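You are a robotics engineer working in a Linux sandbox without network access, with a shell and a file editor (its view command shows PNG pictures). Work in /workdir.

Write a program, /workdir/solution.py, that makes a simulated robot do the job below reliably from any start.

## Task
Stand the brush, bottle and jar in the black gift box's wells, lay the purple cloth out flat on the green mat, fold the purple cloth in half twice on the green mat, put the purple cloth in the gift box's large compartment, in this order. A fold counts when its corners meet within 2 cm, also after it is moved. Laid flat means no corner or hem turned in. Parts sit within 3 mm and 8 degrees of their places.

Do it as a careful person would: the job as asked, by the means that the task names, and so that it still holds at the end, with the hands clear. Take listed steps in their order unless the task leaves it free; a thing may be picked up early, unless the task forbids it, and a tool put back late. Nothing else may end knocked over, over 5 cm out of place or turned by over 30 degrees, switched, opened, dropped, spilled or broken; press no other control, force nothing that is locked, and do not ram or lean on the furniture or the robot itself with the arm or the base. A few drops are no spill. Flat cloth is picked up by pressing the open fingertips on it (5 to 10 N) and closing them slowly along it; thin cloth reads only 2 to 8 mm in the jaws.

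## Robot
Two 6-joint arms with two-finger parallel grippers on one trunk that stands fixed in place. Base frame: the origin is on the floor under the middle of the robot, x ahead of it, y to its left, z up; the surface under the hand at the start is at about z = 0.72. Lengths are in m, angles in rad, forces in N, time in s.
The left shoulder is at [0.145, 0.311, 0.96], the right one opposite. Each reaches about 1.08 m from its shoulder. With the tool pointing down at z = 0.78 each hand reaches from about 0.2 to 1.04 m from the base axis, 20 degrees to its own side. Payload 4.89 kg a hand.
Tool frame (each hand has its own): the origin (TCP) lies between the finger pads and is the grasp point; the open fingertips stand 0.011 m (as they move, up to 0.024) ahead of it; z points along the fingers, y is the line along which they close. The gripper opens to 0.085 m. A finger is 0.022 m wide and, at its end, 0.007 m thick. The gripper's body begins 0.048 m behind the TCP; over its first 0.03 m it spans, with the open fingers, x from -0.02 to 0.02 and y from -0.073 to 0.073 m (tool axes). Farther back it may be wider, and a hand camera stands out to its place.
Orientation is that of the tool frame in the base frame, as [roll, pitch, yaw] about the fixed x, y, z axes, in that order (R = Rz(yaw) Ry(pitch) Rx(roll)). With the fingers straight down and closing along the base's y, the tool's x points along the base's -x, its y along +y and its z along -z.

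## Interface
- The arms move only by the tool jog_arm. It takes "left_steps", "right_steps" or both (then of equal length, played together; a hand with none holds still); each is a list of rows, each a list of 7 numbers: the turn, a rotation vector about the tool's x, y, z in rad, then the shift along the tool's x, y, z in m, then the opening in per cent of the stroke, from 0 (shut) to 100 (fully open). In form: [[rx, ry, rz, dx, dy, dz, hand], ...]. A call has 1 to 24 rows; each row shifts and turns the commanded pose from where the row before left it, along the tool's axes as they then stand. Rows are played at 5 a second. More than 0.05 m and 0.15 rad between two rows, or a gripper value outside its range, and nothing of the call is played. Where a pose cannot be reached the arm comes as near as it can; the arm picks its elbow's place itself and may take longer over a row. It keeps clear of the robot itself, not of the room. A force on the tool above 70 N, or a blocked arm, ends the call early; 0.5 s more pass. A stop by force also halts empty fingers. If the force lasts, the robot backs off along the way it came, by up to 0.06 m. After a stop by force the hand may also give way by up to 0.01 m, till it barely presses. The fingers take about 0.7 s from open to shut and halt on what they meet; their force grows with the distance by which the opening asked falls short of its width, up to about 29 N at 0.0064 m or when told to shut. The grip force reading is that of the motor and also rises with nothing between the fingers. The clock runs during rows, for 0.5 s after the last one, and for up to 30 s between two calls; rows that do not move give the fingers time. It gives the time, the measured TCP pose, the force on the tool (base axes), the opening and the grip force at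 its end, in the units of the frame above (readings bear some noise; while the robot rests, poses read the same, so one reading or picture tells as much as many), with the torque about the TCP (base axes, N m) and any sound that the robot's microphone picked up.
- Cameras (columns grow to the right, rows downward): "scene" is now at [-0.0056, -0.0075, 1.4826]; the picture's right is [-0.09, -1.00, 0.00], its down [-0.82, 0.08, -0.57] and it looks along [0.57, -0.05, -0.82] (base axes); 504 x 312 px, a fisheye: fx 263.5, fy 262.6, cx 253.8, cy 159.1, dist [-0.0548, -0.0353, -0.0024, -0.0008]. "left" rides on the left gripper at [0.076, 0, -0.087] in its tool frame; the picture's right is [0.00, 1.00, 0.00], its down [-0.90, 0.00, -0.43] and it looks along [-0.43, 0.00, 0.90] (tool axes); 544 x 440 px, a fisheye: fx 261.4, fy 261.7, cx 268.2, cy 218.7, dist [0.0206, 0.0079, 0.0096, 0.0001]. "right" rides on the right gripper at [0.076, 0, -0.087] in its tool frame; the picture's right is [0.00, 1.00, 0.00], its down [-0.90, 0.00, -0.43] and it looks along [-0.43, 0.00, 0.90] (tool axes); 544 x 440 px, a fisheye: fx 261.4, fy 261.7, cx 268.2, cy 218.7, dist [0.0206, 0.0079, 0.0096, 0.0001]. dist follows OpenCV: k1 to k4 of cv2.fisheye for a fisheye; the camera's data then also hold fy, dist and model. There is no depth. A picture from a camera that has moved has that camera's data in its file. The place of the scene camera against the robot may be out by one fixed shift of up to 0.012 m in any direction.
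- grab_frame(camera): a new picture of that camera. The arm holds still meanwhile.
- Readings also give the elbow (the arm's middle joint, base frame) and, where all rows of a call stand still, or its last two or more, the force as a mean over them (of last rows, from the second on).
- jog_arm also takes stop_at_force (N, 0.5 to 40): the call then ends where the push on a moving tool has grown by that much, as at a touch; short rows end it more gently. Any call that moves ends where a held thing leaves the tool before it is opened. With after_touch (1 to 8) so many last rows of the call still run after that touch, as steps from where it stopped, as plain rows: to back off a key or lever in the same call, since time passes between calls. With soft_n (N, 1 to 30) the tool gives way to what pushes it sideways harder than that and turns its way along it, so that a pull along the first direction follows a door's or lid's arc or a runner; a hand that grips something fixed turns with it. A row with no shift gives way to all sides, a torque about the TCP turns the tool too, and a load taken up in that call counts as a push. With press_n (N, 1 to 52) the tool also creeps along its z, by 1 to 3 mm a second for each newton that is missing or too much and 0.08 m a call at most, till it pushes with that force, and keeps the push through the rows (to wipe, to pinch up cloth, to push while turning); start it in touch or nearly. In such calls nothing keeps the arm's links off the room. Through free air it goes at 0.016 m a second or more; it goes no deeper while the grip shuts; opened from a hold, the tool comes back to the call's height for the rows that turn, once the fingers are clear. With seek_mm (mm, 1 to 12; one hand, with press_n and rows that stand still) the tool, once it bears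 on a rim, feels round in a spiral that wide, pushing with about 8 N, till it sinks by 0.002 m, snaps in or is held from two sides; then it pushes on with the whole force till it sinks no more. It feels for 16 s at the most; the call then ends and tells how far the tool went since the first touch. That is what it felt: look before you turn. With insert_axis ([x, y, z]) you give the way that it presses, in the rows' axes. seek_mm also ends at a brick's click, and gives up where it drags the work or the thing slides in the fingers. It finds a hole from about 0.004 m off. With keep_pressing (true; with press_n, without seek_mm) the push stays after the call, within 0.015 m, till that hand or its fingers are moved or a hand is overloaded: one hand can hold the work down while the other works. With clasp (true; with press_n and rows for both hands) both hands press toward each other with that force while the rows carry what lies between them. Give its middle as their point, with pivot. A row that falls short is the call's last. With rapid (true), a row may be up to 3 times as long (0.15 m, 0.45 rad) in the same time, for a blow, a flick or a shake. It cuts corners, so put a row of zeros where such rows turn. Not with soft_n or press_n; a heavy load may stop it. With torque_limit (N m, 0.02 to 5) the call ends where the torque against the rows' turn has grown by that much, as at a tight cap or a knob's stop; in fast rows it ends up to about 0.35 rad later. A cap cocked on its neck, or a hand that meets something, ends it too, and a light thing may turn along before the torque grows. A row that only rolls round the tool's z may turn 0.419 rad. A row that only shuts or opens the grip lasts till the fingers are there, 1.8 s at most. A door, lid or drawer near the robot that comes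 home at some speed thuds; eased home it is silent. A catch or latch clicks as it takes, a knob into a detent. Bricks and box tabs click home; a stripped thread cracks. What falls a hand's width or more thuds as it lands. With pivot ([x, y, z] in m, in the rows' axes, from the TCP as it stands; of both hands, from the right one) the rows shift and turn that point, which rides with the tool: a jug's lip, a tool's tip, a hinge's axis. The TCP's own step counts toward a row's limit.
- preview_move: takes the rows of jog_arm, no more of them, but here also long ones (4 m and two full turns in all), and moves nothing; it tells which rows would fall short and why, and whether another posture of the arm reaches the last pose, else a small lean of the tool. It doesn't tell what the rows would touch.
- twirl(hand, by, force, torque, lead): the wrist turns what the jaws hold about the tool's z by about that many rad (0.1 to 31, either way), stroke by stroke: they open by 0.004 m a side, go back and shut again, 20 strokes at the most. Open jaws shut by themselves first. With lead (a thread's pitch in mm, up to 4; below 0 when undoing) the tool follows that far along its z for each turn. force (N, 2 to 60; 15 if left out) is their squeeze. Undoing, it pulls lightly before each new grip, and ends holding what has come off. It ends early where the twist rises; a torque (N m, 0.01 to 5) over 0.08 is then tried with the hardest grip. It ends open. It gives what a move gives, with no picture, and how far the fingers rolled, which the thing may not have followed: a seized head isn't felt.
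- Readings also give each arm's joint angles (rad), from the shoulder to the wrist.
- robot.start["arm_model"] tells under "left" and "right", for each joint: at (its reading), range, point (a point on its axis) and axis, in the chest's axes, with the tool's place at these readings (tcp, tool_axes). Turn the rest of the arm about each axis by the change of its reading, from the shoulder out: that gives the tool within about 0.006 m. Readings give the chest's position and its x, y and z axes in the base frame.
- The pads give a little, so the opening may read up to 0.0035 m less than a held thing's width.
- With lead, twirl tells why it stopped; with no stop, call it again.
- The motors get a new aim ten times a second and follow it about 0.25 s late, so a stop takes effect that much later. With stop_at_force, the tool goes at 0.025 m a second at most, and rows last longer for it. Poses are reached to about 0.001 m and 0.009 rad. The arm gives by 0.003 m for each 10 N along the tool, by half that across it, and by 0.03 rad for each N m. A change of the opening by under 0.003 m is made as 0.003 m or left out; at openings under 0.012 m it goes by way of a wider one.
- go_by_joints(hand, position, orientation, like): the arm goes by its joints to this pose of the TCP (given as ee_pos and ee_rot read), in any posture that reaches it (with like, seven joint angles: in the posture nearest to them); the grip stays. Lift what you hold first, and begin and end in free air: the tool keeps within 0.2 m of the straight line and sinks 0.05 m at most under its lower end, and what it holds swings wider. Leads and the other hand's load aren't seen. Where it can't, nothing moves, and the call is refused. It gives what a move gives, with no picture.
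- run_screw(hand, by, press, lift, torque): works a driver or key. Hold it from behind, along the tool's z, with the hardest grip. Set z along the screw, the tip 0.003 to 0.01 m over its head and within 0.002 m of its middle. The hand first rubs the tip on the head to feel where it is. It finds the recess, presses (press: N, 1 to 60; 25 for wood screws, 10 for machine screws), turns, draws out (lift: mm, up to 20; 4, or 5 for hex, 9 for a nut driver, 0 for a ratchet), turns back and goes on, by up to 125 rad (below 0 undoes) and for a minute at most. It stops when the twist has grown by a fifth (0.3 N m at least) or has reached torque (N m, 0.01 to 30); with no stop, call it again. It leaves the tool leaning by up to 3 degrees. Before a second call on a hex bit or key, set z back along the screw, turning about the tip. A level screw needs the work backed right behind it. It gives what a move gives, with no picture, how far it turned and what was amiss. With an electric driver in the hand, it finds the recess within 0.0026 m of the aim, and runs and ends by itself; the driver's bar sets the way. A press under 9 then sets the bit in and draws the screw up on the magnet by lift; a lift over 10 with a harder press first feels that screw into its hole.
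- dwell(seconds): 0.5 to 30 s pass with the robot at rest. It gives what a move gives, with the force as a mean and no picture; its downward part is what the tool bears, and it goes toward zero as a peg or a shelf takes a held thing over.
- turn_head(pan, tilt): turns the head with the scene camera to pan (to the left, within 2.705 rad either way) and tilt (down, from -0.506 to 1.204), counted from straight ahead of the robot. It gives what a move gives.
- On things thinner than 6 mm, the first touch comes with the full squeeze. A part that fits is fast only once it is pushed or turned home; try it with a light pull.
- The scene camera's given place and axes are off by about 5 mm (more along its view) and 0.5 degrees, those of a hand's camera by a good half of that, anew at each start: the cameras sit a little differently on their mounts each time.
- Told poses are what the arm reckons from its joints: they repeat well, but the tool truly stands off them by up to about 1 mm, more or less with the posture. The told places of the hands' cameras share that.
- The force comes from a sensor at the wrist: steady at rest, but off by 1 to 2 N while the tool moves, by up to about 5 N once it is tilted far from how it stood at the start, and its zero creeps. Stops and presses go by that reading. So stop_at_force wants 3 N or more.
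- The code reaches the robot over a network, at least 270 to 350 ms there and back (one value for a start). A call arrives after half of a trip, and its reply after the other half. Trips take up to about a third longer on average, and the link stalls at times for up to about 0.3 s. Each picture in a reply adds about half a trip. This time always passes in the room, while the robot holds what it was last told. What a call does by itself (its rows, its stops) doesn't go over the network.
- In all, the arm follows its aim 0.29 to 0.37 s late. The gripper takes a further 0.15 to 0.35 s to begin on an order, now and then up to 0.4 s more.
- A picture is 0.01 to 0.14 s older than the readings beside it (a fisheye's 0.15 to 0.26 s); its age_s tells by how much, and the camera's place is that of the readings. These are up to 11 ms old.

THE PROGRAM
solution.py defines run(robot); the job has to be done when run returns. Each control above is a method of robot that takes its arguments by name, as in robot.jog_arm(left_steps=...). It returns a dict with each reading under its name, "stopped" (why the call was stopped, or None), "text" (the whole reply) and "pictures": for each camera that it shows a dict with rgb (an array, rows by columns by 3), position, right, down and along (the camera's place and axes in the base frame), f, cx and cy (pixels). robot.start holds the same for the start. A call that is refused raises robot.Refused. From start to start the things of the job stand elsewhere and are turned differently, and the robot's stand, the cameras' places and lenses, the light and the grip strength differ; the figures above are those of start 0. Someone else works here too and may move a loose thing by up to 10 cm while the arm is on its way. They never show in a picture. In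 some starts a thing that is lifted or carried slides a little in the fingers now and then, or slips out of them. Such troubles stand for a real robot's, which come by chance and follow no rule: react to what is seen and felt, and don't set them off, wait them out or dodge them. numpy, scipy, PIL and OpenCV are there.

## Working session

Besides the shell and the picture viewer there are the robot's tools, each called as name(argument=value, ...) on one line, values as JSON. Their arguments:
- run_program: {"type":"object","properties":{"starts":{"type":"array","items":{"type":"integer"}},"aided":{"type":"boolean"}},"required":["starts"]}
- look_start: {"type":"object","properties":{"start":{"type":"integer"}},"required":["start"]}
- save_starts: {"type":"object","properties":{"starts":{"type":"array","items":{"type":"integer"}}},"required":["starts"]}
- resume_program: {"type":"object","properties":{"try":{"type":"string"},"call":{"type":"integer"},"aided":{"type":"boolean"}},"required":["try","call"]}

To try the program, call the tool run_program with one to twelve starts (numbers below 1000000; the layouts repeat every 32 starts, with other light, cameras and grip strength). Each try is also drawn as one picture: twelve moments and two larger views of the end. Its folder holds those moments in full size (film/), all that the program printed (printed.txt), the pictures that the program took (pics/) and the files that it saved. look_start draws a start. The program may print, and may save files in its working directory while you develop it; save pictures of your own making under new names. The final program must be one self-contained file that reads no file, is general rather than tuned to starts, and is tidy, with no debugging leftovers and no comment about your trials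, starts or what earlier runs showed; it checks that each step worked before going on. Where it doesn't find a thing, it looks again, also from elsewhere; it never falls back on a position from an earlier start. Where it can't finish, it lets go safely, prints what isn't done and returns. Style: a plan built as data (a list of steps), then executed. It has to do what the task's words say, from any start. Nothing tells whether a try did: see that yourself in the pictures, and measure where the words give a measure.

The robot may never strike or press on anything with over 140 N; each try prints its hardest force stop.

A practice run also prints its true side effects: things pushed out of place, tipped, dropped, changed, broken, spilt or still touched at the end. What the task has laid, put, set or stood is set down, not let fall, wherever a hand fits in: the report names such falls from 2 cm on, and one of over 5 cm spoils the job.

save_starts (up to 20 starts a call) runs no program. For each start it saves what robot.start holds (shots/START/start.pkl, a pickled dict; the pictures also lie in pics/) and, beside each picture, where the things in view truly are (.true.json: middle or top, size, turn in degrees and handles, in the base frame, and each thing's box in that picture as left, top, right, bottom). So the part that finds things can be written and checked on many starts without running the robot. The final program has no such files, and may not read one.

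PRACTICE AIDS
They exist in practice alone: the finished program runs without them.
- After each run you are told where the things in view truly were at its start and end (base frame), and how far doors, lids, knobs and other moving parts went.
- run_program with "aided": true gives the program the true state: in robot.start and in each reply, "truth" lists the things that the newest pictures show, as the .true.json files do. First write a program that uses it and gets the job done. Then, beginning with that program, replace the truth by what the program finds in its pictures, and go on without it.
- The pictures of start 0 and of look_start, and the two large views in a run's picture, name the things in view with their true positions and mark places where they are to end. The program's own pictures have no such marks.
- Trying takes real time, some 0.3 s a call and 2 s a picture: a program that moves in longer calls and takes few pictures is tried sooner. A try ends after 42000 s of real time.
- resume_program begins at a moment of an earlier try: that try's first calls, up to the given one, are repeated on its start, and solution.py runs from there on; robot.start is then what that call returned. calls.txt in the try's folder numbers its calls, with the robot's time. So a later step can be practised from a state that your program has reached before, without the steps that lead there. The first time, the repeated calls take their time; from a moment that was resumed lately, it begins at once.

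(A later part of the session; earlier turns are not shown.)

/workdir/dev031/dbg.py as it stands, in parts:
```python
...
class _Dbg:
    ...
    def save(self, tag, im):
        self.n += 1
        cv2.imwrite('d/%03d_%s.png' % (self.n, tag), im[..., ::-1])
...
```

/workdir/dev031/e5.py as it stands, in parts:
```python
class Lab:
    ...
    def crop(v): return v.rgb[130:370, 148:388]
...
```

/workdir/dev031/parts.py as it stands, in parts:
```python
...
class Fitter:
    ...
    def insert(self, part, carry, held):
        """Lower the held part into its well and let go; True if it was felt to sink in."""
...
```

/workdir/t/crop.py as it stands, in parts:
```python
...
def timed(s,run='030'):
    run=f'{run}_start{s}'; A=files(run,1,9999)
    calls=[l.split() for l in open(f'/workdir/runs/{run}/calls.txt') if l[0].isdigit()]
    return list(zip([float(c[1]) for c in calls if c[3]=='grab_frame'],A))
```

run_program(starts=[200,202,203,204,205,206,209,210,201,208,211,188], aided=true)

```text
start 200: the program ran to its end; ended at 931 s after 352 calls; force stops 0; side effects: none; picture: runs/031_start200/film.png
truly, at the start (base frame, m): black gift box middle [0.733, 0.214, 0.743], turned 86.0 degrees; velvet brush middle [0.896, 0.095, 0.743], turned -147.0 degrees; cleaner bottle middle [0.894, 0.18, 0.766], turned -3.0 degrees; stylus gel jar middle [0.899, 0.253, 0.74], turned -101.0 degrees; purple cloth middle [0.455, -0.531, 0.737], its own corners [[0.56, -0.538, 0.766], [0.45, -0.533, 0.721], [0.385, -0.631, 0.721], [0.499, -0.439, 0.721]], 24% lying open; green mat top [0.76, -0.21, 0.72], turned 90.0 degrees; gift box's large compartment top [0.73, 0.169, 0.732], turned 86.0 degrees; orange t-shirt middle [0.459, 0.402, 0.752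], its own corners (two of the hem, then the upper outer ends) [[0.455, 0.481, 0.721], [0.463, 0.409, 0.721], [0.361, 0.353, 0.721], [0.536, 0.457, 0.721]], the middle of its top edge [0.437, 0.318, 0.725], 20% lying open; care set board middle [0.788, 0.21, 0.724], turned 86.0 degrees
truly, at the end (base frame, m): black gift box middle [0.733, 0.216, 0.743], turned 86.0 degrees; velvet brush middle [0.706, 0.313, 0.751], turned -94.0 degrees; cleaner bottle middle [0.798, 0.287, 0.774], turned -2.0 degrees; stylus gel jar middle [0.802, 0.332, 0.748], turned -24.0 degrees; purple cloth middle [0.593, -0.209, 0.725], its own corners [[0.665, -0.079, 0.728], [0.462, -0.1, 0.743], [0.496, -0.378, 0.726], [0.653, -0.284, 0.721]], 72% lying open; green mat top [0.76, -0.21, 0.72], turned 90.0 degrees; gift box's large compartment top [0.73, 0.172, 0.732], turned 86.0 degrees; paperback book middle [0.528, 0.68, 0.93], turned 90.0 degrees; paperback book middle [0.533, 0.682, 0.906], turned 94.0 degrees; paperback book middle [0.528, 0.677, 0.879], turned 91.0 degrees; paperback book middle [0.528, 0.678, 0.852], turned 91.0 degrees; orange t-shirt middle [0.459, 0.402, 0.752], its own corners (two of the hem, then the upper outer ends) [[0.455, 0.481, 0.721], [0.463, 0.409, 0.721], [0.361, 0.353, 0.721], [0.536, 0.457, 0.721]], the middle of its top edge [0.437, 0.318, 0.725], 20% lying open
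   10 s  find the green mat and the gift box: done
   90 s  calibrate the hands' cameras: done
  225 s  stand the brush in its well: done
  298 s  stand the bottle in its well: done
  375 s  stand the jar in its well: done
  685 s  lay the purple cloth out flat on the green mat: done
  767 s  fold the purple cloth in half: done
  845 s  fold the purple cloth in half again: the corners of the purple cloth do not meet

start 202: the program ran to its end; ended at 1067 s after 412 calls; force stops 0; side effects: care cloth is still touched; picture: runs/031_start202/film.png
truly, at the start (base frame, m): black gift box middle [0.69, 0.172, 0.743], turned -87.0 degrees; velvet brush middle [0.903, 0.105, 0.743], turned -180.0 degrees; cleaner bottle middle [0.899, -0.031, 0.736], turned -2.0 degrees; stylus gel jar middle [0.859, 0.244, 0.74], turned 88.0 degrees; purple cloth middle [0.564, -0.538, 0.742], its own corners [[0.654, -0.496, 0.721], [0.551, -0.524, 0.721], [0.49, -0.629, 0.721], [0.544, -0.448, 0.725]], 19% lying open; green mat top [0.76, -0.21, 0.72], turned 90.0 degrees; gift box's large compartment top [0.688, 0.217, 0.732], turned -87.0 degrees; orange t-shirt middle [0.459, 0.402, 0.752], its own corners (two of the hem, then the upper outer ends) [[0.455, 0.481, 0.721], [0.463, 0.409, 0.721], [0.361, 0.353, 0.721], [0.536, 0.457, 0.721]], the middle of its top edge [0.437, 0.318, 0.725], 20% lying open; care set board middle [0.785, 0.18, 0.724], turned 90.0 degrees
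truly, at the end (base frame, m): black gift box middle [0.695, 0.173, 0.743], turned -90.0 degrees; velvet brush middle [0.729, 0.078, 0.751], turned -89.0 degrees; cleaner bottle middle [0.636, 0.098, 0.774], turned 158.0 degrees; stylus gel jar middle [0.635, 0.053, 0.748], turned 3.0 degrees; purple cloth middle [0.736, -0.173, 0.722], its own corners [[0.582, -0.035, 0.721], [0.618, -0.304, 0.74], [0.886, -0.313, 0.724], [0.873, -0.021, 0.721]], 97% lying open; green mat top [0.76, -0.21, 0.72], turned 90.0 degrees; gift box's large compartment top [0.695, 0.218, 0.732], turned -90.0 degrees; care set board middle [0.785, 0.18, 0.724], turned 90.0 degrees
   10 s  find the green mat and the gift box: done
   89 s  calibrate the hands' cameras: done
  188 s  stand the brush in its well: done
  412 s  stand the bottle in its well: done
  490 s  stand the jar in its well: done
  619 s  the arms would get in each other's way

start 203: the program ran to its end; ended at 898 s after 363 calls; force stops 0; side effects: none; picture: runs/031_start203/film.png
truly, at the start (base frame, m): black gift box middle [0.755, 0.155, 0.743], turned -110.0 degrees; velvet brush middle [0.935, 0.031, 0.743], turned 22.0 degrees; cleaner bottle middle [0.922, 0.14, 0.766], turned 69.0 degrees; stylus gel jar middle [0.95, 0.212, 0.74], turned 85.0 degrees; purple cloth middle [0.585, -0.658, 0.743], its own corners [[0.685, -0.625, 0.721], [0.587, -0.652, 0.721], [0.546, -0.729, 0.734], [0.57, -0.58, 0.721]], 21% lying open; green mat top [0.81, -0.31, 0.72], turned 90.0 degrees; gift box's large compartment top [0.771, 0.197, 0.732], turned -110.0 degrees; paperback book middle [0.578, 0.58, 0.93], turned 90.0 degrees; paperback book middle [0.583, 0.582, 0.906], turned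 94.0 degrees; paperback book middle [0.578, 0.577, 0.879], turned 91.0 degrees; paperback book middle [0.578, 0.578, 0.852], turned 91.0 degrees; orange t-shirt middle [0.509, 0.302, 0.752], its own corners (two of the hem, then the upper outer ends) [[0.505, 0.381, 0.721], [0.513, 0.309, 0.721], [0.411, 0.253, 0.721], [0.586, 0.357, 0.721]], the middle of its top edge [0.487, 0.218, 0.725], 20% lying open
truly, at the end (base frame, m): black gift box middle [0.754, 0.155, 0.743], turned -110.0 degrees; velvet brush middle [0.752, 0.054, 0.751], turned 69.0 degrees; cleaner bottle middle [0.672, 0.106, 0.774], turned 60.0 degrees; stylus gel jar middle [0.656, 0.063, 0.748], turned 132.0 degrees; purple cloth middle [0.784, 0.202, 0.741], its own corners [[0.847, 0.129, 0.74], [0.847, 0.128, 0.738], [0.846, 0.158, 0.733], [0.833, 0.133, 0.743]], 24% lying open; green mat top [0.81, -0.31, 0.72], turned 90.0 degrees; gift box's large compartment top [0.77, 0.197, 0.732], turned -110.0 degrees; care set board middle [0.822, 0.098, 0.724], turned 85.0 degrees; orange t-shirt middle [0.509, 0.302, 0.752], its own corners (two of the hem, then the upper outer ends) [[0.505, 0.381, 0.721], [0.513, 0.309, 0.721], [0.411, 0.253, 0.721], [0.586, 0.357, 0.721]], the middle of its top edge [0.487, 0.218, 0.725], 20% lying open; paperback book middle [0.578, 0.58, 0.93], turned 90.0 degrees; paperback book middle [0.583, 0.582, 0.906], turned 94.0 degrees; paperback book middle [0.578, 0.577, 0.879], turned 91.0 degrees; paperback book middle [0.578, 0.578, 0.852], turned 91.0 degrees; carton leaflet middle [0.351, 0.105, 0.553], turned 90.0 degrees
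   10 s  find the green mat and the gift box: done
   89 s  calibrate the hands' cameras: done
  184 s  stand the brush in its well: done
  257 s  stand the bottle in its well: done
  329 s  stand the jar in its well: done
  587 s  lay the purple cloth out flat on the green mat: done
  673 s  fold the purple cloth in half: done
  762 s  fold the purple cloth in half again: done

start 204: the program ran to its end; ended at 902 s after 364 calls; force stops 0; side effects: care cloth is still touched; picture: runs/031_start204/film.png
truly, at the start (base frame, m): black gift box middle [0.503, -0.361, 0.743], turned -81.0 degrees; velvet brush middle [0.355, -0.332, 0.743], turned -159.0 degrees; cleaner bottle middle [0.339, -0.432, 0.766], turned -81.0 degrees; stylus gel jar middle [0.383, -0.473, 0.74], turned -109.0 degrees; purple cloth middle [0.71, 0.35, 0.739], its own corners [[0.59, 0.335, 0.721], [0.709, 0.337, 0.721], [0.804, 0.45, 0.726], [0.687, 0.289, 0.721]], 26% lying open; green mat top [0.44, 0.01, 0.72], turned -90.0 degrees; gift box's large compartment top [0.496, -0.317, 0.732], turned -81.0 degrees; care set board middle [0.448, -0.369, 0.724], turned -81.0 degrees; orange t-shirt middle [0.741, -0.602, 0.752], its own corners (two of the hem, then the upper outer ends) [[0.745, -0.681, 0.721], [0.737, -0.609, 0.721], [0.839, -0.553, 0.721], [0.664, -0.657, 0.721]], the middle of its top edge [0.763, -0.518, 0.725], 20% lying open
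truly, at the end (base frame, m): black gift box middle [0.503, -0.362, 0.743], turned -82.0 degrees; velvet brush middle [0.55, -0.45, 0.751], turned 99.0 degrees; cleaner bottle middle [0.454, -0.445, 0.774], turned -78.0 degrees; stylus gel jar middle [0.461, -0.489, 0.748], turned -154.0 degrees; purple cloth middle [0.51, 0.125, 1.043], its own corners [[0.485, 0.149, 1.09], [0.509, 0.183, 1.101], [0.478, -0.011, 1.079], [0.536, 0.147, 0.928]], 19% lying open; green mat top [0.44, 0.01, 0.72], turned -90.0 degrees; gift box's large compartment top [0.497, -0.317, 0.732], turned -82.0 degrees
truly, parts that move: white carton back bottom flap turns from 90 (shut) to 0 (open) degrees: 0 at the start, 0 to 0 on the way, 0 at the end; white carton left bottom flap turns from 90 (shut) to 0 (open) degrees: 0 at the start, 0 to 0 on the way, 0 at the end; white carton front bottom flap turns from 90 (shut) to 0 (open) degrees: 0 at the start, 0 to 0 on the way, 0 at the end
   10 s  find the green mat and the gift box: done
   87 s  calibrate the hands' cameras: done
  209 s  stand the brush in its well: the brush does not sit in its well
  300 s  stand the brush in its well: done
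  371 s  stand the bottle in its well: done
  443 s  stand the jar in its well: done

start 205: the program ran to its end; ended at 921 s after 357 calls; force stops 0; side effects: none; picture: runs/031_start205/film.png
truly, at the start (base frame, m): black gift box middle [0.537, -0.314, 0.743], turned 160.0 degrees; velvet brush middle [0.337, -0.295, 0.743], turned -2.0 degrees; cleaner bottle middle [0.332, -0.415, 0.766], turned -92.0 degrees; stylus gel jar middle [0.367, -0.489, 0.74], turned -63.0 degrees; purple cloth middle [0.73, 0.31, 0.741], its own corners [[0.623, 0.308, 0.726], [0.736, 0.311, 0.721], [0.825, 0.399, 0.724], [0.692, 0.253, 0.721]], 19% lying open; green mat top [0.44, 0.01, 0.72], turned -90.0 degrees; gift box's large compartment top [0.579, -0.329, 0.732], turned 160.0 degrees; care set board middle [0.452, -0.374, 0.724], turned -92.0 degrees
truly, at the end (base frame, m): black gift box middle [0.531, -0.318, 0.743], turned 156.0 degrees; velvet brush middle [0.431, -0.309, 0.751], turned -24.0 degrees; cleaner bottle middle [0.487, -0.232, 0.774], turned -77.0 degrees; stylus gel jar middle [0.445, -0.214, 0.748], turned -33.0 degrees; purple cloth middle [0.482, 0.002, 0.723], its own corners [[0.612, -0.16, 0.729], [0.635, 0.134, 0.724], [0.346, 0.152, 0.725], [0.342, -0.111, 0.724]], 94% lying open; green mat top [0.44, 0.01, 0.72], turned -90.0 degrees; gift box's large compartment top [0.572, -0.336, 0.732], turned 156.0 degrees; care set board middle [0.452, -0.374, 0.724], turned -92.0 degrees; white carton left bottom flap middle [0.298, -0.02, 0.428], turned to 0.0 degrees (shut 90.0, open 0.0); white carton front bottom flap middle [0.294, -0.055, 0.422], turned to 0.0 degrees (shut 90.0, open 0.0); white carton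 back bottom flap middle [0.294, -0.205, 0.431], turned to 0.0 degrees (shut 90.0, open 0.0)
truly, parts that move: white carton back bottom flap turns from 90 (shut) to 0 (open) degrees: 0 at the start, 0 to 0 on the way, 0 at the end; white carton front bottom flap turns from 90 (shut) to 0 (open) degrees: 0 at the start, 0 to 0 on the way, 0 at the end; white carton left bottom flap turns from 90 (shut) to 0 (open) degrees: 0 at the start, 0 to 0 on the way, 0 at the end
   10 s  find the green mat and the gift box: done
   88 s  calibrate the hands' cameras: done
  202 s  stand the brush in its well: done
  325 s  stand the bottle in its well: done
  404 s  stand the jar in its well: done

start 206: the program ran to its end; ended at 957 s after 383 calls; force stops 0; side effects: care cloth is still touched; picture: runs/031_start206/film.png
truly, at the start (base frame, m): black gift box middle [0.574, -0.353, 0.743], turned -175.0 degrees; velvet brush middle [0.323, -0.197, 0.741], turned -50.0 degrees; cleaner bottle middle [0.349, -0.296, 0.766], turned 68.0 degrees; stylus gel jar middle [0.374, -0.445, 0.74], turned 74.0 degrees; purple cloth middle [0.662, 0.319, 0.74], its own corners [[0.547, 0.291, 0.721], [0.669, 0.296, 0.721], [0.74, 0.419, 0.721], [0.655, 0.259, 0.723]], 20% lying open; green mat top [0.44, 0.01, 0.72], turned -90.0 degrees; gift box's large compartment top [0.618, -0.349, 0.732], turned -175.0 degrees; care set board middle [0.446, -0.363, 0.724], turned -87.0 degrees; orange t-shirt middle [0.741, -0.602, 0.752], its own corners (two of the hem, then the upper outer ends) [[0.745, -0.681, 0.721], [0.737, -0.609, 0.721], [0.839, -0.553, 0.721], [0.664, -0.657, 0.721]], the middle of its top edge [0.763, -0.518, 0.725], 20%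 lying open
truly, at the end (base frame, m): black gift box middle [0.575, -0.354, 0.743], turned -174.0 degrees; velvet brush middle [0.483, -0.398, 0.751], turned -175.0 degrees; cleaner bottle middle [0.495, -0.302, 0.774], turned 63.0 degrees; stylus gel jar middle [0.449, -0.307, 0.748], turned 97.0 degrees; purple cloth middle [0.742, -0.006, 0.816], its own corners [[0.729, -0.071, 0.742], [0.75, -0.066, 0.741], [0.741, -0.089, 0.765], [0.723, -0.077, 0.757]], 9% lying open; green mat top [0.44, 0.01, 0.72], turned -90.0 degrees; gift box's large compartment top [0.619, -0.35, 0.732], turned -174.0 degrees
truly, parts that move: white carton back bottom flap turns from 90 (shut) to 0 (open) degrees: 0 at the start, 0 to 0 on the way, 0 at the end; white carton front bottom flap turns from 90 (shut) to 0 (open) degrees: 0 at the start, 0 to 0 on the way, 0 at the end; white carton left bottom flap turns from 90 (shut) to 0 (open) degrees: 0 at the start, 0 to 0 on the way, 0 at the end
   10 s  find the green mat and the gift box: done
   88 s  calibrate the hands' cameras: done
  192 s  stand the brush in its well: done
  265 s  stand the bottle in its well: done
  338 s  stand the jar in its well: done
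  840 s  lay the purple cloth out flat on the green mat: done
  909 s  fold the purple cloth in half: done

start 209: the program ran to its end; ended at 978 s after 384 calls; force stops 0; side effects: care cloth is still touched; picture: runs/031_start209/film.png
truly, at the start (base frame, m): black gift box middle [0.712, 0.087, 0.743], turned 97.0 degrees; velvet brush middle [0.908, 0.014, 0.743], turned -146.0 degrees; cleaner bottle middle [0.864, 0.098, 0.766], turned -128.0 degrees; stylus gel jar middle [0.865, 0.203, 0.74], turned -24.0 degrees; purple cloth middle [0.481, -0.613, 0.738], its own corners [[0.6, -0.593, 0.721], [0.478, -0.585, 0.721], [0.41, -0.723, 0.741], [0.5, -0.533, 0.721]], 27% lying open; green mat top [0.76, -0.26, 0.72], turned 90.0 degrees; gift box's large compartment top [0.717, 0.043, 0.732], turned 97.0 degrees; paperback book middle [0.528, 0.63, 0.93], turned 90.0 degrees; paperback book middle [0.533, 0.632, 0.906], turned 94.0 degrees; paperback book middle [0.528, 0.627, 0.879], turned 91.0 degrees; paperback book middle [0.528, 0.628, 0.852], turned 91.0 degrees; orange t-shirt middle [0.459, 0.352, 0.752], its own corners (two of the hem, then the upper outer ends) [[0.455, 0.431, 0.721], [0.463, 0.359, 0.721], [0.361, 0.303, 0.721], [0.536, 0.407, 0.721]], the middle of its top edge [0.437, 0.268, 0.725], 20% lying open
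truly, at the end (base frame, m): black gift box middle [0.712, 0.087, 0.743], turned 97.0 degrees; velvet brush middle [0.666, 0.177, 0.751], turned -83.0 degrees; cleaner bottle middle [0.763, 0.167, 0.774], turned -127.0 degrees; stylus gel jar middle [0.757, 0.213, 0.748], turned -105.0 degrees; purple cloth middle [0.559, -0.308, 1.078], its own corners [[0.518, -0.288, 1.054], [0.523, -0.265, 1.134], [0.551, -0.303, 0.944], [0.575, -0.335, 0.924]], 13% lying open; green mat top [0.76, -0.26, 0.72], turned 90.0 degrees; gift box's large compartment top [0.717, 0.043, 0.732], turned 97.0 degrees
   10 s  find the green mat and the gift box: done
   87 s  calibrate the hands' cameras: done
  179 s  stand the brush in its well: done
  252 s  stand the bottle in its well: done
  339 s  stand the jar in its well: done
  696 s  lay the purple cloth out flat on the green mat: done
  780 s  fold the purple cloth in half: done
  855 s  fold the purple cloth in half again: the corners of the purple cloth do not meet
  967 s  it slipped from the fingers

start 210: the program ran to its end; ended at 882 s after 342 calls; force stops 0; side effects: care cloth is still touched; picture: runs/031_start210/film.png
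truly, at the start (base frame, m): black gift box middle [0.522, -0.355, 0.743], turned -106.0 degrees; velvet brush middle [0.369, -0.202, 0.741], turned -16.0 degrees; cleaner bottle middle [0.311, -0.378, 0.766], turned -75.0 degrees; stylus gel jar middle [0.377, -0.499, 0.74], turned -5.0 degrees; purple cloth middle [0.687, 0.319, 0.741], its own corners [[0.58, 0.342, 0.722], [0.698, 0.325, 0.721], [0.783, 0.397, 0.721], [0.638, 0.29, 0.729]], 20% lying open; green mat top [0.44, 0.01, 0.72], turned -90.0 degrees; gift box's large compartment top [0.535, -0.311, 0.732], turned -106.0 degrees; orange t-shirt middle [0.741, -0.602, 0.752], its own corners (two of the hem, then the upper outer ends) [[0.745, -0.681, 0.721], [0.737, -0.609, 0.721], [0.839, -0.553, 0.721], [0.664, -0.657, 0.721]], the middle of its top edge [0.763, -0.518, 0.725], 20% lying open; care set board middle [0.436, -0.403, 0.724], turned -106.0 degrees
truly, at the end (base frame, m): black gift box middle [0.526, -0.36, 0.743], turned -109.0 degrees; cleaner bottle middle [0.445, -0.41, 0.774], turned -85.0 degrees; stylus gel jar middle [0.43, -0.454, 0.748], turned -35.0 degrees; purple cloth middle [0.465, 0.042, 0.722], its own corners [[0.32, -0.107, 0.726], [0.321, 0.179, 0.721], [0.61, 0.192, 0.721], [0.607, -0.095, 0.729]], 97% lying open; green mat top [0.44, 0.01, 0.72], turned -90.0 degrees; gift box's large compartment top [0.541, -0.317, 0.732], turned -109.0 degrees; care set board middle [0.436, -0.403, 0.724], turned -106.0 degrees; white carton left bottom flap middle [0.298, -0.02, 0.428], turned to 0.0 degrees (shut 90.0, open 0.0); white carton front bottom flap middle [0.294, -0.055, 0.422], turned to 0.0 degrees (shut 90.0, open 0.0); white carton back bottom flap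 middle [0.294, -0.205, 0.431], turned to 0.0 degrees (shut 90.0, open 0.0)
truly, parts that move: white carton back bottom flap turns from 90 (shut) to 0 (open) degrees: 0 at the start, 0 to 0 on the way, 0 at the end; white carton front bottom flap turns from 90 (shut) to 0 (open) degrees: 0 at the start, 0 to 0 on the way, 0 at the end; white carton left bottom flap turns from 90 (shut) to 0 (open) degrees: 0 at the start, 0 to 0 on the way, 0 at the end
   10 s  find the green mat and the gift box: done
   87 s  calibrate the hands' cameras: done
  182 s  stand the brush in its well: done
  274 s  stand the bottle in its well: done
  364 s  stand the jar in its well: done

start 201: the program ran to its end; ended at 915 s after 354 calls; force stops 0; side effects: care cloth is still touched; picture: runs/031_start201/film.png
truly, at the start (base frame, m): black gift box middle [0.562, -0.319, 0.743], turned 156.0 degrees; velvet brush middle [0.337, -0.239, 0.743], turned -16.0 degrees; cleaner bottle middle [0.335, -0.392, 0.766], turned -95.0 degrees; stylus gel jar middle [0.328, -0.471, 0.74], turned -95.0 degrees; purple cloth middle [0.701, 0.307, 0.743], its own corners [[0.605, 0.271, 0.721], [0.706, 0.296, 0.721], [0.753, 0.391, 0.725], [0.719, 0.233, 0.721]], 18% lying open; green mat top [0.44, 0.01, 0.72], turned -90.0 degrees; gift box's large compartment top [0.603, -0.337, 0.732], turned 156.0 degrees; care set board middle [0.456, -0.357, 0.724], turned -95.0 degrees
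truly, at the end (base frame, m): black gift box middle [0.563, -0.319, 0.743], turned 156.0 degrees; velvet brush middle [0.462, -0.312, 0.751], turned -23.0 degrees; cleaner bottle middle [0.52, -0.235, 0.774], turned -55.0 degrees; stylus gel jar middle [0.478, -0.216, 0.748], turned 113.0 degrees; purple cloth middle [0.472, 0.065, 1.02], its own corners [[0.48, -0.028, 1.063], [0.499, 0.188, 1.089], [0.442, 0.158, 0.858], [0.489, -0.064, 0.923]], 21% lying open; green mat top [0.44, 0.01, 0.72], turned -90.0 degrees; gift box's large compartment top [0.604, -0.337, 0.732], turned 156.0 degrees
truly, parts that move: white carton back bottom flap turns from 90 (shut) to 0 (open) degrees: 0 at the start, 0 to 0 on the way, 0 at the end; white carton left bottom flap turns from 90 (shut) to 0 (open) degrees: 0 at the start, 0 to 0 on the way, 0 at the end
   10 s  find the green mat and the gift box: done
   87 s  calibrate the hands' cameras: done
  230 s  stand the brush in its well: done
  305 s  stand the bottle in its well: done
  383 s  stand the jar in its well: done
  581 s  the purple cloth slipped from the fingers
  857 s  the purple cloth slipped from the fingers

start 208: the program ran to its end; ended at 787 s after 299 calls; force stops 0; side effects: care cloth is still touched; picture: runs/031_start208/film.png
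truly, at the start (base frame, m): black gift box middle [0.723, -0.01, 0.743], turned 82.0 degrees; velvet brush middle [0.87, -0.178, 0.743], turned -118.0 degrees; cleaner bottle middle [0.918, 0.026, 0.766], turned 174.0 degrees; stylus gel jar middle [0.91, 0.099, 0.74], turned 37.0 degrees; purple cloth middle [0.451, -0.755, 0.737], its own corners [[0.579, -0.744, 0.722], [0.472, -0.747, 0.721], [0.356, -0.854, 0.721], [0.448, -0.664, 0.721]], 30% lying open; green mat top [0.76, -0.41, 0.72], turned 90.0 degrees; gift box's large compartment top [0.717, -0.054, 0.732], turned 82.0 degrees; orange t-shirt middle [0.459, 0.202, 0.752], its own corners (two of the hem, then the upper outer ends) [[0.455, 0.281, 0.721], [0.463, 0.209, 0.721], [0.361, 0.153, 0.721], [0.536, 0.257, 0.721]], the middle of its top edge [0.437, 0.118, 0.725], 20% lying open; care set board middle [0.778, -0.018, 0.724], turned 82.0 degrees
truly, at the end (base frame, m): black gift box middle [0.723, -0.01, 0.743], turned 82.0 degrees; velvet brush middle [0.87, -0.178, 0.743], turned -118.0 degrees; cleaner bottle middle [0.918, 0.026, 0.766], turned 174.0 degrees; stylus gel jar middle [0.91, 0.099, 0.74], turned 37.0 degrees; purple cloth middle [0.483, -0.417, 0.725], its own corners [[0.647, -0.527, 0.737], [0.544, -0.308, 0.721], [0.357, -0.329, 0.721], [0.385, -0.543, 0.721]], 74% lying open
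   11 s  find the green mat and the gift box: done
   93 s  calibrate the hands' cameras: done
  126 s  spot: done
  595 s  the arms would get in each other's way
  605 s  the arms would get in each other's way
  615 s  the arms would get in each other's way
  625 s  the arms would get in each other's way
  636 s  the arms would get in each other's way
  786 s  the arms would get in each other's way

start 211: the program ran to its end; ended at 956 s after 375 calls; force stops 0; side effects: care cloth is still touched; picture: runs/031_start211/film.png
truly, at the start (base frame, m): black gift box middle [0.73, -0.039, 0.743], turned 92.0 degrees; velvet brush middle [0.917, -0.118, 0.743], turned -169.0 degrees; cleaner bottle middle [0.937, 0.0, 0.766], turned 154.0 degrees; stylus gel jar middle [0.9, 0.094, 0.74], turned -51.0 degrees; purple cloth middle [0.58, -0.675, 0.74], its own corners [[0.721, -0.648, 0.727], [0.583, -0.673, 0.721], [0.52, -0.789, 0.721], [0.568, -0.591, 0.721]], 29% lying open; green mat top [0.81, -0.36, 0.72], turned 90.0 degrees; gift box's large compartment top [0.731, -0.084, 0.732], turned 92.0 degrees; orange t-shirt middle [0.509, 0.252, 0.752], its own corners (two of the hem, then the upper outer ends) [[0.505, 0.331, 0.721], [0.513, 0.259, 0.721], [0.411, 0.203, 0.721], [0.586, 0.307, 0.721]], the middle of its top edge [0.487, 0.168, 0.725], 20% lying open; care set board middle [0.801, 0.002, 0.724], turned 99.0 degrees
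truly, at the end (base frame, m): black gift box middle [0.731, -0.035, 0.743], turned 91.0 degrees; velvet brush middle [0.917, -0.118, 0.743], turned -169.0 degrees; purple cloth middle [0.781, -0.298, 0.724], its own corners [[0.919, -0.356, 0.721], [0.922, -0.35, 0.721], [0.646, -0.375, 0.724], [0.66, -0.372, 0.725]], 46% lying open; green mat top [0.81, -0.36, 0.72], turned 90.0 degrees; gift box's large compartment top [0.732, -0.08, 0.732], turned 91.0 degrees; care set board middle [0.801, 0.002, 0.724], turned 99.0 degrees
   10 s  find the green mat and the gift box: done
   93 s  calibrate the hands' cameras: done
  127 s  spot: done
  822 s  lay the purple cloth out flat on the green mat: done
  911 s  fold the purple cloth in half: done

start 188: the program ran to its end; ended at 957 s after 362 calls; force stops 0; side effects: none; picture: runs/031_start188/film.png
truly, at the start (base frame, m): black gift box middle [0.749, 0.114, 0.743], turned 93.0 degrees; velvet brush middle [0.839, -0.125, 0.743], turned -157.0 degrees; cleaner bottle middle [0.892, -0.03, 0.766], turned 92.0 degrees; stylus gel jar middle [0.899, 0.155, 0.74], turned -104.0 degrees; purple cloth middle [0.552, -0.678, 0.738], its own corners [[0.66, -0.687, 0.726], [0.568, -0.676, 0.721], [0.471, -0.774, 0.721], [0.6, -0.63, 0.721]], 20% lying open; green mat top [0.81, -0.36, 0.72], turned 90.0 degrees; gift box's large compartment top [0.751, 0.069, 0.732], turned 93.0 degrees; orange t-shirt middle [0.509, 0.252, 0.752], its own corners (two of the hem, then the upper outer ends) [[0.505, 0.331, 0.721], [0.513, 0.259, 0.721], [0.411, 0.203, 0.721], [0.586, 0.307, 0.721]], the middle of its top edge [0.487, 0.168, 0.725], 20% lying open; care set board middle [0.798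, 0.027, 0.724], turned 88.0 degrees
truly, at the end (base frame, m): black gift box middle [0.749, 0.114, 0.743], turned 93.0 degrees; velvet brush middle [0.839, -0.125, 0.743], turned -157.0 degrees; cleaner bottle middle [0.892, -0.03, 0.766], turned 92.0 degrees; purple cloth middle [0.708, -0.29, 0.726], its own corners [[0.785, -0.355, 0.722], [0.783, -0.349, 0.721], [0.767, -0.367, 0.721], [0.772, -0.36, 0.728]], 27% lying open; green mat top [0.81, -0.36, 0.72], turned 90.0 degrees; gift box's large compartment top [0.751, 0.069, 0.732], turned 93.0 degrees; paperback book middle [0.578, 0.53, 0.93], turned 90.0 degrees; paperback book middle [0.583, 0.532, 0.906], turned 94.0 degrees; care set board middle [0.798, 0.027, 0.724], turned 88.0 degrees; paperback book middle [0.578, 0.527, 0.879], turned 91.0 degrees; paperback book middle [0.578, 0.528, 0.852], turned 91.0 degrees
   11 s  find the green mat and the gift box: done
   95 s  calibrate the hands' cameras: done
  132 s  spot: done
  259 s  it slipped from the fingers
  764 s  lay the purple cloth out flat on the green mat: done
  863 s  fold the purple cloth in half: done
```

```bash
cd /workdir; grep -h "LAID\|stowing\|hanging3\|FOLDED\|untidy\|pinched3" runs/031_start203/log.txt | cut -c1-220; for s in 200 209 188 206 211; do echo == $s; sed -n '/STEP fold the purple cloth in half 0/,$p' runs/031_start$s/log.txt | grep -v "stopped\|still there" | cut -c1-250 | head -42 | grep -E "nip|FOLDED|hanging|carried|reaches|laying|pinched|shut|untidy|TROUBLE"; done; grep -h "^.*real" runs/031_start*/log.txt | grep -E "lay the|^ *[0-9.]+ real" | cut -c1-100
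```

```text
 673.2 FOLDED1 [(10, [4, 2, -9]), (4, [2, -2, -3])]
 750.6 FOLDED2 14 [[-2, -1, 6], [-1, -2, 3], [4, 4, 1], [-1, 0, 13]]
 750.6      untidy 0.0045 0.025
 795.7      pinched3 v 94 [0.0044] [[-133, 69, -14], [-132, 69, -17], [-126, 76, -19], [-132, 71, -7]]
 795.7      stowing right [1.827 0.45  0.127] [-0.9367  0.35  ]
 804.4      hanging3 v 95 [0.0041] [[-31, 9, -152], [-11, 10, -155], [-3, 15, -156], [-32, 2, -149]]
 811.3 LAID B v 97 23 top 28 [[-81, 69, 7], [-83, 59, 4], [-83, 54, 2], [-78, 71, 16]] 0.0041 [0.755, 0.155, 0.743]
 811.3      stowing right [1.827 0.45  0.127] [-0.9367  0.35  ]
 817.0      hanging3 v 98 [0.0037] [[2, 4, -156], [15, 0, -156], [29, 10, -153], [-4, 4, -150]]
 823.6 LAID D v 100 15 top 30 [[-84, 65, 7], [-84, 59, 4], [-84, 57, 1], [-76, 65, 10]] 0.0037 [0.755, 0.155, 0.743]
 823.6      stowing right [1.827 0.45  0.127] [-0.9367  0.35  ]
 828.9      hanging3 v 101 [0.0031] [[-3, 12, -158], [5, 10, -157], [11, 16, -155], [-10, 15, -150]]
 834.9 LAID A v 103 22 top 23 [[-83, 63, 6], [-85, 56, 3], [-83, 44, 1], [-76, 63, 9]] 0.0027 [0.755, 0.155, 0.743]
 834.9      stowing right [1.827 0.45  0.127] [-0.9367  0.35  ]
 840.7      hanging3 v 104 [0.0024] [[-4, 2, -159], [7, 0, -157], [16, 4, -154], [-7, 2, -149]]
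 847.0 LAID C v 106 15 top 29 [[-84, 65, 7], [-85, 59, 5], [-82, 59, 1], [-71, 62, 9]] 0.0027 [0.755, 0.155, 0.743]
 847.0      stowing right [1.827 0.45  0.127] [-0.9367  0.35  ]
 852.3      hanging3 v 107 [0.0024] [[-10, 6, -158], [1, 3, -159], [7, 10, -156], [-16, 6, -148]]
 858.8 LAID B v 109 15 top 24 [[-86, 56, 6], [-87, 48, 5], [-83, 52, 1], [-78, 54, 15]] 0.0024 [0.754, 0.155, 0.743]
 858.8      stowing right [1.827 0.45  0.127] [-0.9367  0.35  ]
 864.5      hanging3 v 110 [0.002] [[-38, -2, -155], [-31, -2, -155], [-18, 7, -156], [-43, -5, -144]]
 870.9 LAID C v 112 14 top 24 [[-87, 61, 7], [-86, 59, 5], [-85, 59, 1], [-75, 59, 11]] 0.0027 [0.754, 0.155, 0.743]
 870.9      stowing right [1.827 0.45  0.127] [-0.9367  0.35  ]
 876.7      hanging3 v 113 [0.002] [[-34, -8, -157], [-23, -7, -158], [-13, 2, -158], [-39, -12, -144]]
 883.5 LAID D v 115 32 top 26 [[-91, 60, 4], [-92, 56, 3], [-83, 28, 1], [-77, 57, 11]] 0.0027 [0.754, 0.155, 0.743]
 883.5      stowing right [1.827 0.45  0.127] [-0.9367  0.35  ]
 888.8      hanging3 v 116 [0.002] [[-23, 7, -160], [-15, 6, -161], [2, -2, -155], [-29, 3, -146]]
== 200
 728.5      shut [('left', [-0.7, 0.3, 0.0], 0.0026, 0.0023), ('right', [1.1, -0.4, 0.9], 0.0019, 0.0023)]
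 730.1      nip [('left', [0.05, 0.0, -0.0], 0.0023, 24.0), ('right', [0.05, 0.0, 0.0], 0.0023, 24.0)]
 730.1      pinched v 80 [0.0023, 0.0023] [[130, -154, -14], [127, 139, -13], [-133, 148, -15], [-126, -141, -16]]
 730.1      reaches [130. 130. 135. 134.]
 730.1      laying 1.01 lead [-0.0521  0.9986] tip 0.68 at [ 0.748 -0.208]
 739.1      hanging v 81 [0.0023, 0.0023] [[5, -151, -135], [0, 140, -130], [-8, 152, -127], [3, -133, -134]]
 744.0      carried v 82 [0.0023, 0.0023] [[-130, -155, -6], [-133, 141, -6], [-135, 148, -4], [-132, -140, -4]]
 767.4 FOLDED1 [(15, [1, -15, -2]), (8, [3, -7, -2])]
 810.0      shut [('right', [0.2, -0.1, -1.1], 0.0054, 0.0023), ('left', [-0.6, 0.0, 0.4], 0.0032, 0.0043)]
 811.7      nip [('right', [1.63, -0.01, 0.15], 0.0023, 24.1), ('left', [-1.52, 0.01, -0.15], 0.0043, 8.2)]
 811.7      pinched v 89 [0.0043, 0.0023] [[-156, 54, -18], [129, 74, -18], [132, 77, -15], [-129, 65, -12]]
 811.7      reaches [136. 131. 135. 150.]
 811.7      laying 0.57 lead [-0.9981 -0.061 ] tip 0.6 at [ 0.676 -0.096]
 822.0      hanging v 90 [0.0043, 0.0023] [[-10, 34, -167], [11, 18, -167], [8, 72, -132], [-22, 70, -127]]
 827.0      carried v 91 [0.0043, 0.0023] [[-180, 13, -6], [-170, 7, -6], [-127, 83, -6], [-128, 66, -5]]
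 845.2 FOLDED2 87 [[-28, -29, 1], [-18, -35, 1], [24, 41, 1], [22, 24, 2]]
 845.2      untidy 0.0568 0.025
 845.2 TROUBLE the corners of the purple cloth do not meet
 866.5      nip [('right', [-0.64, -0.0, 0.0], 0.002, 23.9)]
 898.1      nip [('left', [-0.78, 0.0, 0.0], 0.0032, 6.2)]
== 209
 744.5      shut [('left', [-0.6, 0.9, -0.5], 0.0021, 0.0027), ('right', [-0.6, 0.0, 0.2], 0.0029, 0.0023)]
 746.0      nip [('left', [-0.0, 0.0, -0.0], 0.0027, 5.5), ('right', [-0.0, -0.0, 0.0], 0.0023, 29.3)]
 746.0      pinched v 84 [0.0027, 0.0023] [[129, -146, -13], [128, 143, -11], [-130, 144, -9], [-128, -145, -13]]
 746.0      reaches [130. 130. 133. 134.]
 746.0      laying 0.68 lead [0.0004 1.    ] tip 0.68 at [ 0.724 -0.206]
 752.5      hanging v 85 [0.0027, 0.0023] [[19, -144, -132], [11, 140, -132], [-9, 148, -127], [1, -141, -133]]
 757.2      carried v 86 [0.0027, 0.0023] [[-132, -147, -4], [-133, 144, -5], [-131, 145, 7], [-132, -144, 2]]
 779.8 FOLDED1 [(7, [0, -3, -6]), (12, [-2, -1, -12])]
 820.4      shut [('right', [0.3, -0.5, 0.4], 0.0071, 0.0023), ('left', [-0.6, 1.2, 0.2], 0.0049, 0.003)]
 821.9      nip [('right', [1.56, 0.0, 0.15], 0.0023, 6.6), ('left', [-1.57, 0.0, -0.15], 0.003, 28.9)]
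 821.9      pinched v 93 [0.003, 0.0023] [[-142, 69, -18], [131, 79, -20], [130, 78, -10], [-129, 71, -13]]
 821.9      reaches [134. 132. 132. 139.]
 821.9      laying 0.59 lead [-1.      0.0073] tip 0.6 at [ 0.676 -0.178]
 831.2      hanging v 94 [0.003, 0.0023] [[27, -10, -164], [38, 17, -164], [25, 73, -130], [-6, 61, -132]]
 836.1      carried v 95 [0.003, 0.0027] [[-156, -21, -8], [-155, 4, -3], [-123, 87, -8], [-130, 58, -5]]
 854.9 FOLDED2 112 [[-15, -53, 1], [-14, -28, 6], [18, 55, 1], [11, 26, 4]]
 854.9      untidy 0.0284 0.025
 854.9 TROUBLE the corners of the purple cloth do not meet
 875.3      nip [('right', [-0.76, 0.0, -0.0], 0.0019, 28.9)]
 906.7      nip [('left', [-0.15, 0.19, -0.07], 0.0027, 29.2)]
== 188
 814.9      shut [('left', [1.6, 0.4, 1.6], 0.0074, 0.0029), ('right', [-0.1, 1.3, 0.0], 0.0028, 0.0023)]
 816.5      nip [('left', [0.05, 0.6, 0.02], 0.0029, 2.0), ('right', [0.05, 0.0, -0.0], 0.0023, 26.3)]
 816.5      pinched v 71 [0.0029, 0.0023] [[129, -149, -18], [129, 144, -13], [-131, 150, -16], [-128, -143, -13]]
 816.5      reaches [136. 129. 129. 133.]
 816.5      laying 4.73 lead [-0.0542  0.9985] tip 0.0 at [ 0.7727 -0.2766]
 833.2      hanging v 72 [0.0029, 0.0023] [[2, -147, -137], [4, 141, -130], [-1, 149, -133], [-3, -140, -136]]
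 837.7      carried v 73 [0.0023, 0.0023] [[-131, -149, -7], [-129, 142, -7], [-134, 147, -7], [-132, -143, 1]]
 863.0 FOLDED1 [(9, [1, -5, -8]), (7, [5, -5, 0])]
 902.4      shut [('right', [1.8, 0.7, 4.3], 0.0069, 0.0036), ('left', [0.1, 0.0, -0.2], 0.0054, 0.004)]
 904.0      nip [('right', [1.63, -0.0, -0.0], 0.0029, 25.5), ('left', [-1.51, 0.02, -0.32], 0.004, 7.1)]
 904.0      pinched v 80 [0.004, 0.0029] [[-118, 85, -19], [126, 76, -19], [130, 81, -19], [-107, 86, -13]]
 904.0      reaches [125. 140. 132. 121.]
 904.0      laying 1.33 lead [-0.9984 -0.0564] tip 0.6 at [ 0.7007 -0.2778]
 921.7      hanging v 81 [0.0036, 0.0029] [[-32, 69, -136], [-3, 68, -137], [2, 86, -124], [-36, 74, -123]]
 926.7      carried v 82 [0.0036, 0.0032] [[-135, 82, -7], [-133, 77, -8], [-116, 93, -8], [-121, 86, 1]]
 946.8 FOLDED2 24 [[-8, -2, 2], [-7, -8, 1], [10, 9, 1], [5, 2, 8]]
 946.8      untidy 0.0166 0.025
== 206
 876.4      shut [('left', [-0.5, 0.0, 0.2], 0.0043, 0.0023), ('right', [-0.6, 0.4, 0.2], 0.0026, 0.0023)]
 877.9      nip [('left', [-0.03, 0.0, -0.0], 0.0023, 22.3), ('right', [-0.03, -0.0, -0.0], 0.0023, 21.5)]
 877.9      pinched v 87 [0.0023, 0.0023] [[131, 144, -12], [131, -144, -17], [-130, -150, -17], [-129, 144, -13]]
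 877.9      reaches [133. 130. 132. 128.]
 877.9      laying 0.94 lead [0.0307 0.9995] tip 0.68 at [0.454 0.038]
 886.6      hanging v 88 [0.0023, 0.0023] [[3, 145, -135], [-2, -142, -135], [-3, -146, -134], [-13, 144, -134]]
 891.3      carried v 89 [0.0023, 0.0023] [[-133, 148, -6], [-136, -144, -6], [-134, -148, -6], [-132, 145, 3]]
 909.1 FOLDED1 [(10, [-1, 3, -9]), (4, [-2, 4, 0])]
 944.7      shut [('right', [0.3, 1.2, 2.2], 0.0074, 0.0032), ('left', [-0.7, -0.2, -0.4], 0.0069, 0.0052)]
 946.3      nip [('right', [1.53, 0.01, 0.15], 0.0029, 21.7), ('left', [-1.61, -0.0, -0.15], 0.0052, 3.8)]
 946.3      pinched v 96 [0.0052, 0.0029] [[126, 83, -21], [-131, 81, -21], [-129, 82, -20], [111, 86, -12]]
 946.3      reaches [132. 132. 129. 127.]
 946.3      laying 0.5 lead [-0.9996  0.0289] tip 0.6 at [0.526 0.01 ]
== 211
 867.2      shut [('left', [-0.5, 0.1, 0.3], 0.0062, 0.0023), ('right', [-1.0, 0.1, 0.4], 0.0003, 0.0023)]
 868.7      nip [('left', [-0.02, 0.43, -0.01], 0.0023, 35.0), ('right', [-0.02, 0.0, 0.0], 0.0023, 35.0)]
 868.7      pinched v 84 [0.0023, 0.0023] [[-129, -149, -17], [128, -140, -13], [129, 153, -16], [-126, 142, -17]]
 868.7      reaches [132. 129. 130. 130.]
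 868.7      laying 3.62 lead [0.0171 0.9999] tip 0.0 at [ 0.776 -0.302]
 882.2      hanging v 85 [0.0019, 0.0023] [[9, -140, -135], [17, -135, -134], [-16, 153, -129], [-19, 147, -119]]
 886.7      carried v 86 [0.0023, 0.0023] [[-131, -148, -5], [-126, -146, -5], [-132, 150, -3], [-128, 142, -2]]
 910.9 FOLDED1 [(5, [-1, -5, 0]), (8, [4, -7, 2])]
 955.4      shut [('right', [-1.1, 0.7, 0.0], 0.0029, 0.0019), ('left', [-0.4, 0.3, 0.9], 0.0053, 0.0042)]
 131.7 STEP lay the purple cloth out flat on the green mat 0 real 334
 956.6 real 6312.358636856079
 375.0 STEP lay the purple cloth out flat on the green mat 0 real 1161
 845.2 STEP lay the purple cloth out flat on the green mat 0 real 5173
 931.3 real 6301.194823265076
 383.2 STEP lay the purple cloth out flat on the green mat 0 real 1138
 915.1 real 6328.603821754456
 489.8 STEP lay the purple cloth out flat on the green mat 0 real 1534
1067.2 real 6331.413505792618
 328.6 STEP lay the purple cloth out flat on the green mat 0 real 935
 898.1 real 6327.125435352325
 442.8 STEP lay the purple cloth out flat on the green mat 0 real 1323
 901.9 real 6332.530423164368
 404.2 STEP lay the purple cloth out flat on the green mat 0 real 1240
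 920.4 real 6302.6266939640045
 337.9 STEP lay the purple cloth out flat on the green mat 0 real 1009
 956.5 real 6446.104992866516
 126.3 STEP lay the purple cloth out flat on the green mat 0 real 329
 786.4 real 6313.039556026459
 339.2 STEP lay the purple cloth out flat on the green mat 0 real 999
 854.9 STEP lay the purple cloth out flat on the green mat 0 real 4972
 977.4 real 6307.390974283218
 364.4 STEP lay the purple cloth out flat on the green mat 0 real 1097
 882.3 real 6321.735471725464
 127.0 STEP lay the purple cloth out flat on the green mat 0 real 352
 955.4 real 6557.505174160004
```

```bash
cd /workdir; grep -h "press (12" runs/031_start*/log.txt | cut -c1-260; grep "nip\|shut\|pinched v" runs/031_start203/log.txt | tail -8 | cut -c1-200; python - <<'EOF'
import glob
from PIL import Image, ImageDraw
F=sorted(glob.glob('/workdir/runs/031_start203/d/*hanging3.png')+glob.glob('/workdir/runs/031_start203/d/*laid*.png')+glob.glob('/workdir/runs/031_start203/d/*pinched3.png'))
W=Image.new('RGB',(4*440,4*330))
for k,f in enumerate(F[:16]):
    im=Image.open(f).convert('RGB').resize((440,330)); ImageDraw.Draw(im).text((2,2),f.split('/')[-1],fill=(255,255,0)); W.paste(im,(k%4*440,k//4*330))
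W.save('/workdir/v/a.png')
EOF
python - <<'EOF'
import glob,os,sys
sys.path.insert(0,'/workdir/t'); import crop
for s in (201,206,208,210,211):
    A=crop.timed(s); t0=os.path.getmtime(A[0][1]); out=[]
    for T in (350,600,900,1200,1500,1750,1900,2200,2600,3000):
        B=[(t,f) for t,f in A if t<=T]
        if B and B[-1][0]>T-60: out.append((int(B[-1][0]),int(os.path.getmtime(B[-1][1])-t0)))
    print(s,out)
EOF
```

```text
 883.9      press (12, 0.022, 0.0084) [('right', [0.8, -0.1, 12.3], [-0.07, 0.23, -0.02], 0.0022, 0.0223), ('left', [-1.5, 1.4, 12.7], [0.0, 0.07, -0.02], 0.0049, 0.0216)]
 787.3      press (12, 0.022, 0.0084) [('right', [-0.7, -0.1, 10.3], [0.08, 0.11, -0.01], 0.0035, 0.0241), ('left', [-1.4, -0.1, 13.0], [0.04, 0.07, 0.01], 0.0031, 0.0232)]
 691.9      press (12, 0.022, 0.0084) [('right', [-2.2, 0.3, 11.4], [-0.08, 0.12, -0.02], 0.0022, 0.0218), ('left', [-2.5, 0.7, 12.2], [0.14, 0.09, -0.01], 0.0041, 0.0218)]
 926.9      press (12, 0.022, 0.0084) [('right', [-1.4, -0.5, 12.6], [-0.18, 0.28, -0.01], 0.0039, 0.022), ('left', [-1.3, 0.9, 11.9], [0.07, -0.02, 0.01], 0.0033, 0.0215)]
 797.8      press (12, 0.022, 0.0084) [('right', [-2.2, -0.7, 12.0], [-0.01, 0.18, -0.02], 0.0041, 0.0217), ('left', [-1.8, 0.1, 10.3], [-0.14, 0.05, 0.01], 0.0032, 0.0224)]
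 932.6      press (12, 0.022, 0.0084) [('right', [-1.3, 0.5, 11.0], [-0.05, -0.25, 0.03], 0.001, 0.0232), ('left', [-2.6, 0.8, 12.3], [0.01, 0.17, 0.0], 0.0047, 0.0228)]
 635.3      shut [('left', [-0.1, -0.9, 0.1], 0.0038, 0.0024), ('right', [-0.1, 0.3, -0.4], 0.0017, 0.002)]
 637.0      nip [('left', [0.04, 0.2, 0.02], 0.0024, 10.9), ('right', [0.04, 0.0, -0.0], 0.002, 42.1)]
 637.0      pinched v 74 [0.0024, 0.002] [[127, -143, -15], [129, 143, -14], [-131, 148, -16], [-131, -147, -10]]
 709.7      shut [('right', [-0.1, -0.1, -0.7], 0.0044, 0.0048), ('left', [-0.3, -0.2, 0.0], 0.0052, 0.0048)]
 711.4      nip [('right', [1.61, 0.0, -0.0], 0.0048, 12.0), ('left', [-1.53, 0.01, -0.24], 0.0048, 4.7)]
 711.4      pinched v 83 [0.0048, 0.0048] [[-129, 76, -19], [130, 78, -19], [132, 80, -16], [-129, 80, -10]]
 794.1      shut [('right', [-1.4, 0.0, 3.4], 0.0066, 0.0044)]
 795.7      nip [('right', [1.62, 0.6, 0.03], 0.0044, 8.3)]
201 [(347, 0), (598, 0), (899, 0), (1172, 0), (1499, 0), (1748, 0)]
206 [(348, 0), (551, 0), (880, 0), (1149, 0), (1498, 0), (1749, 0)]
208 [(347, 0), (599, 0), (898, 0), (1189, 0), (1464, 0), (1724, 0), (1867, 0), (2197, 0), (2577, 0), (2983, 0)]
210 [(347, 0), (554, 0), (895, 0), (1196, 0), (1464, 0), (1742, 0), (1896, 0)]
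211 [(344, 0), (592, 0), (887, 0), (1185, 0), (1486, 0), (1737, 0), (1886, 0), (2180, 0), (2580, 0), (2946, 0)]
```

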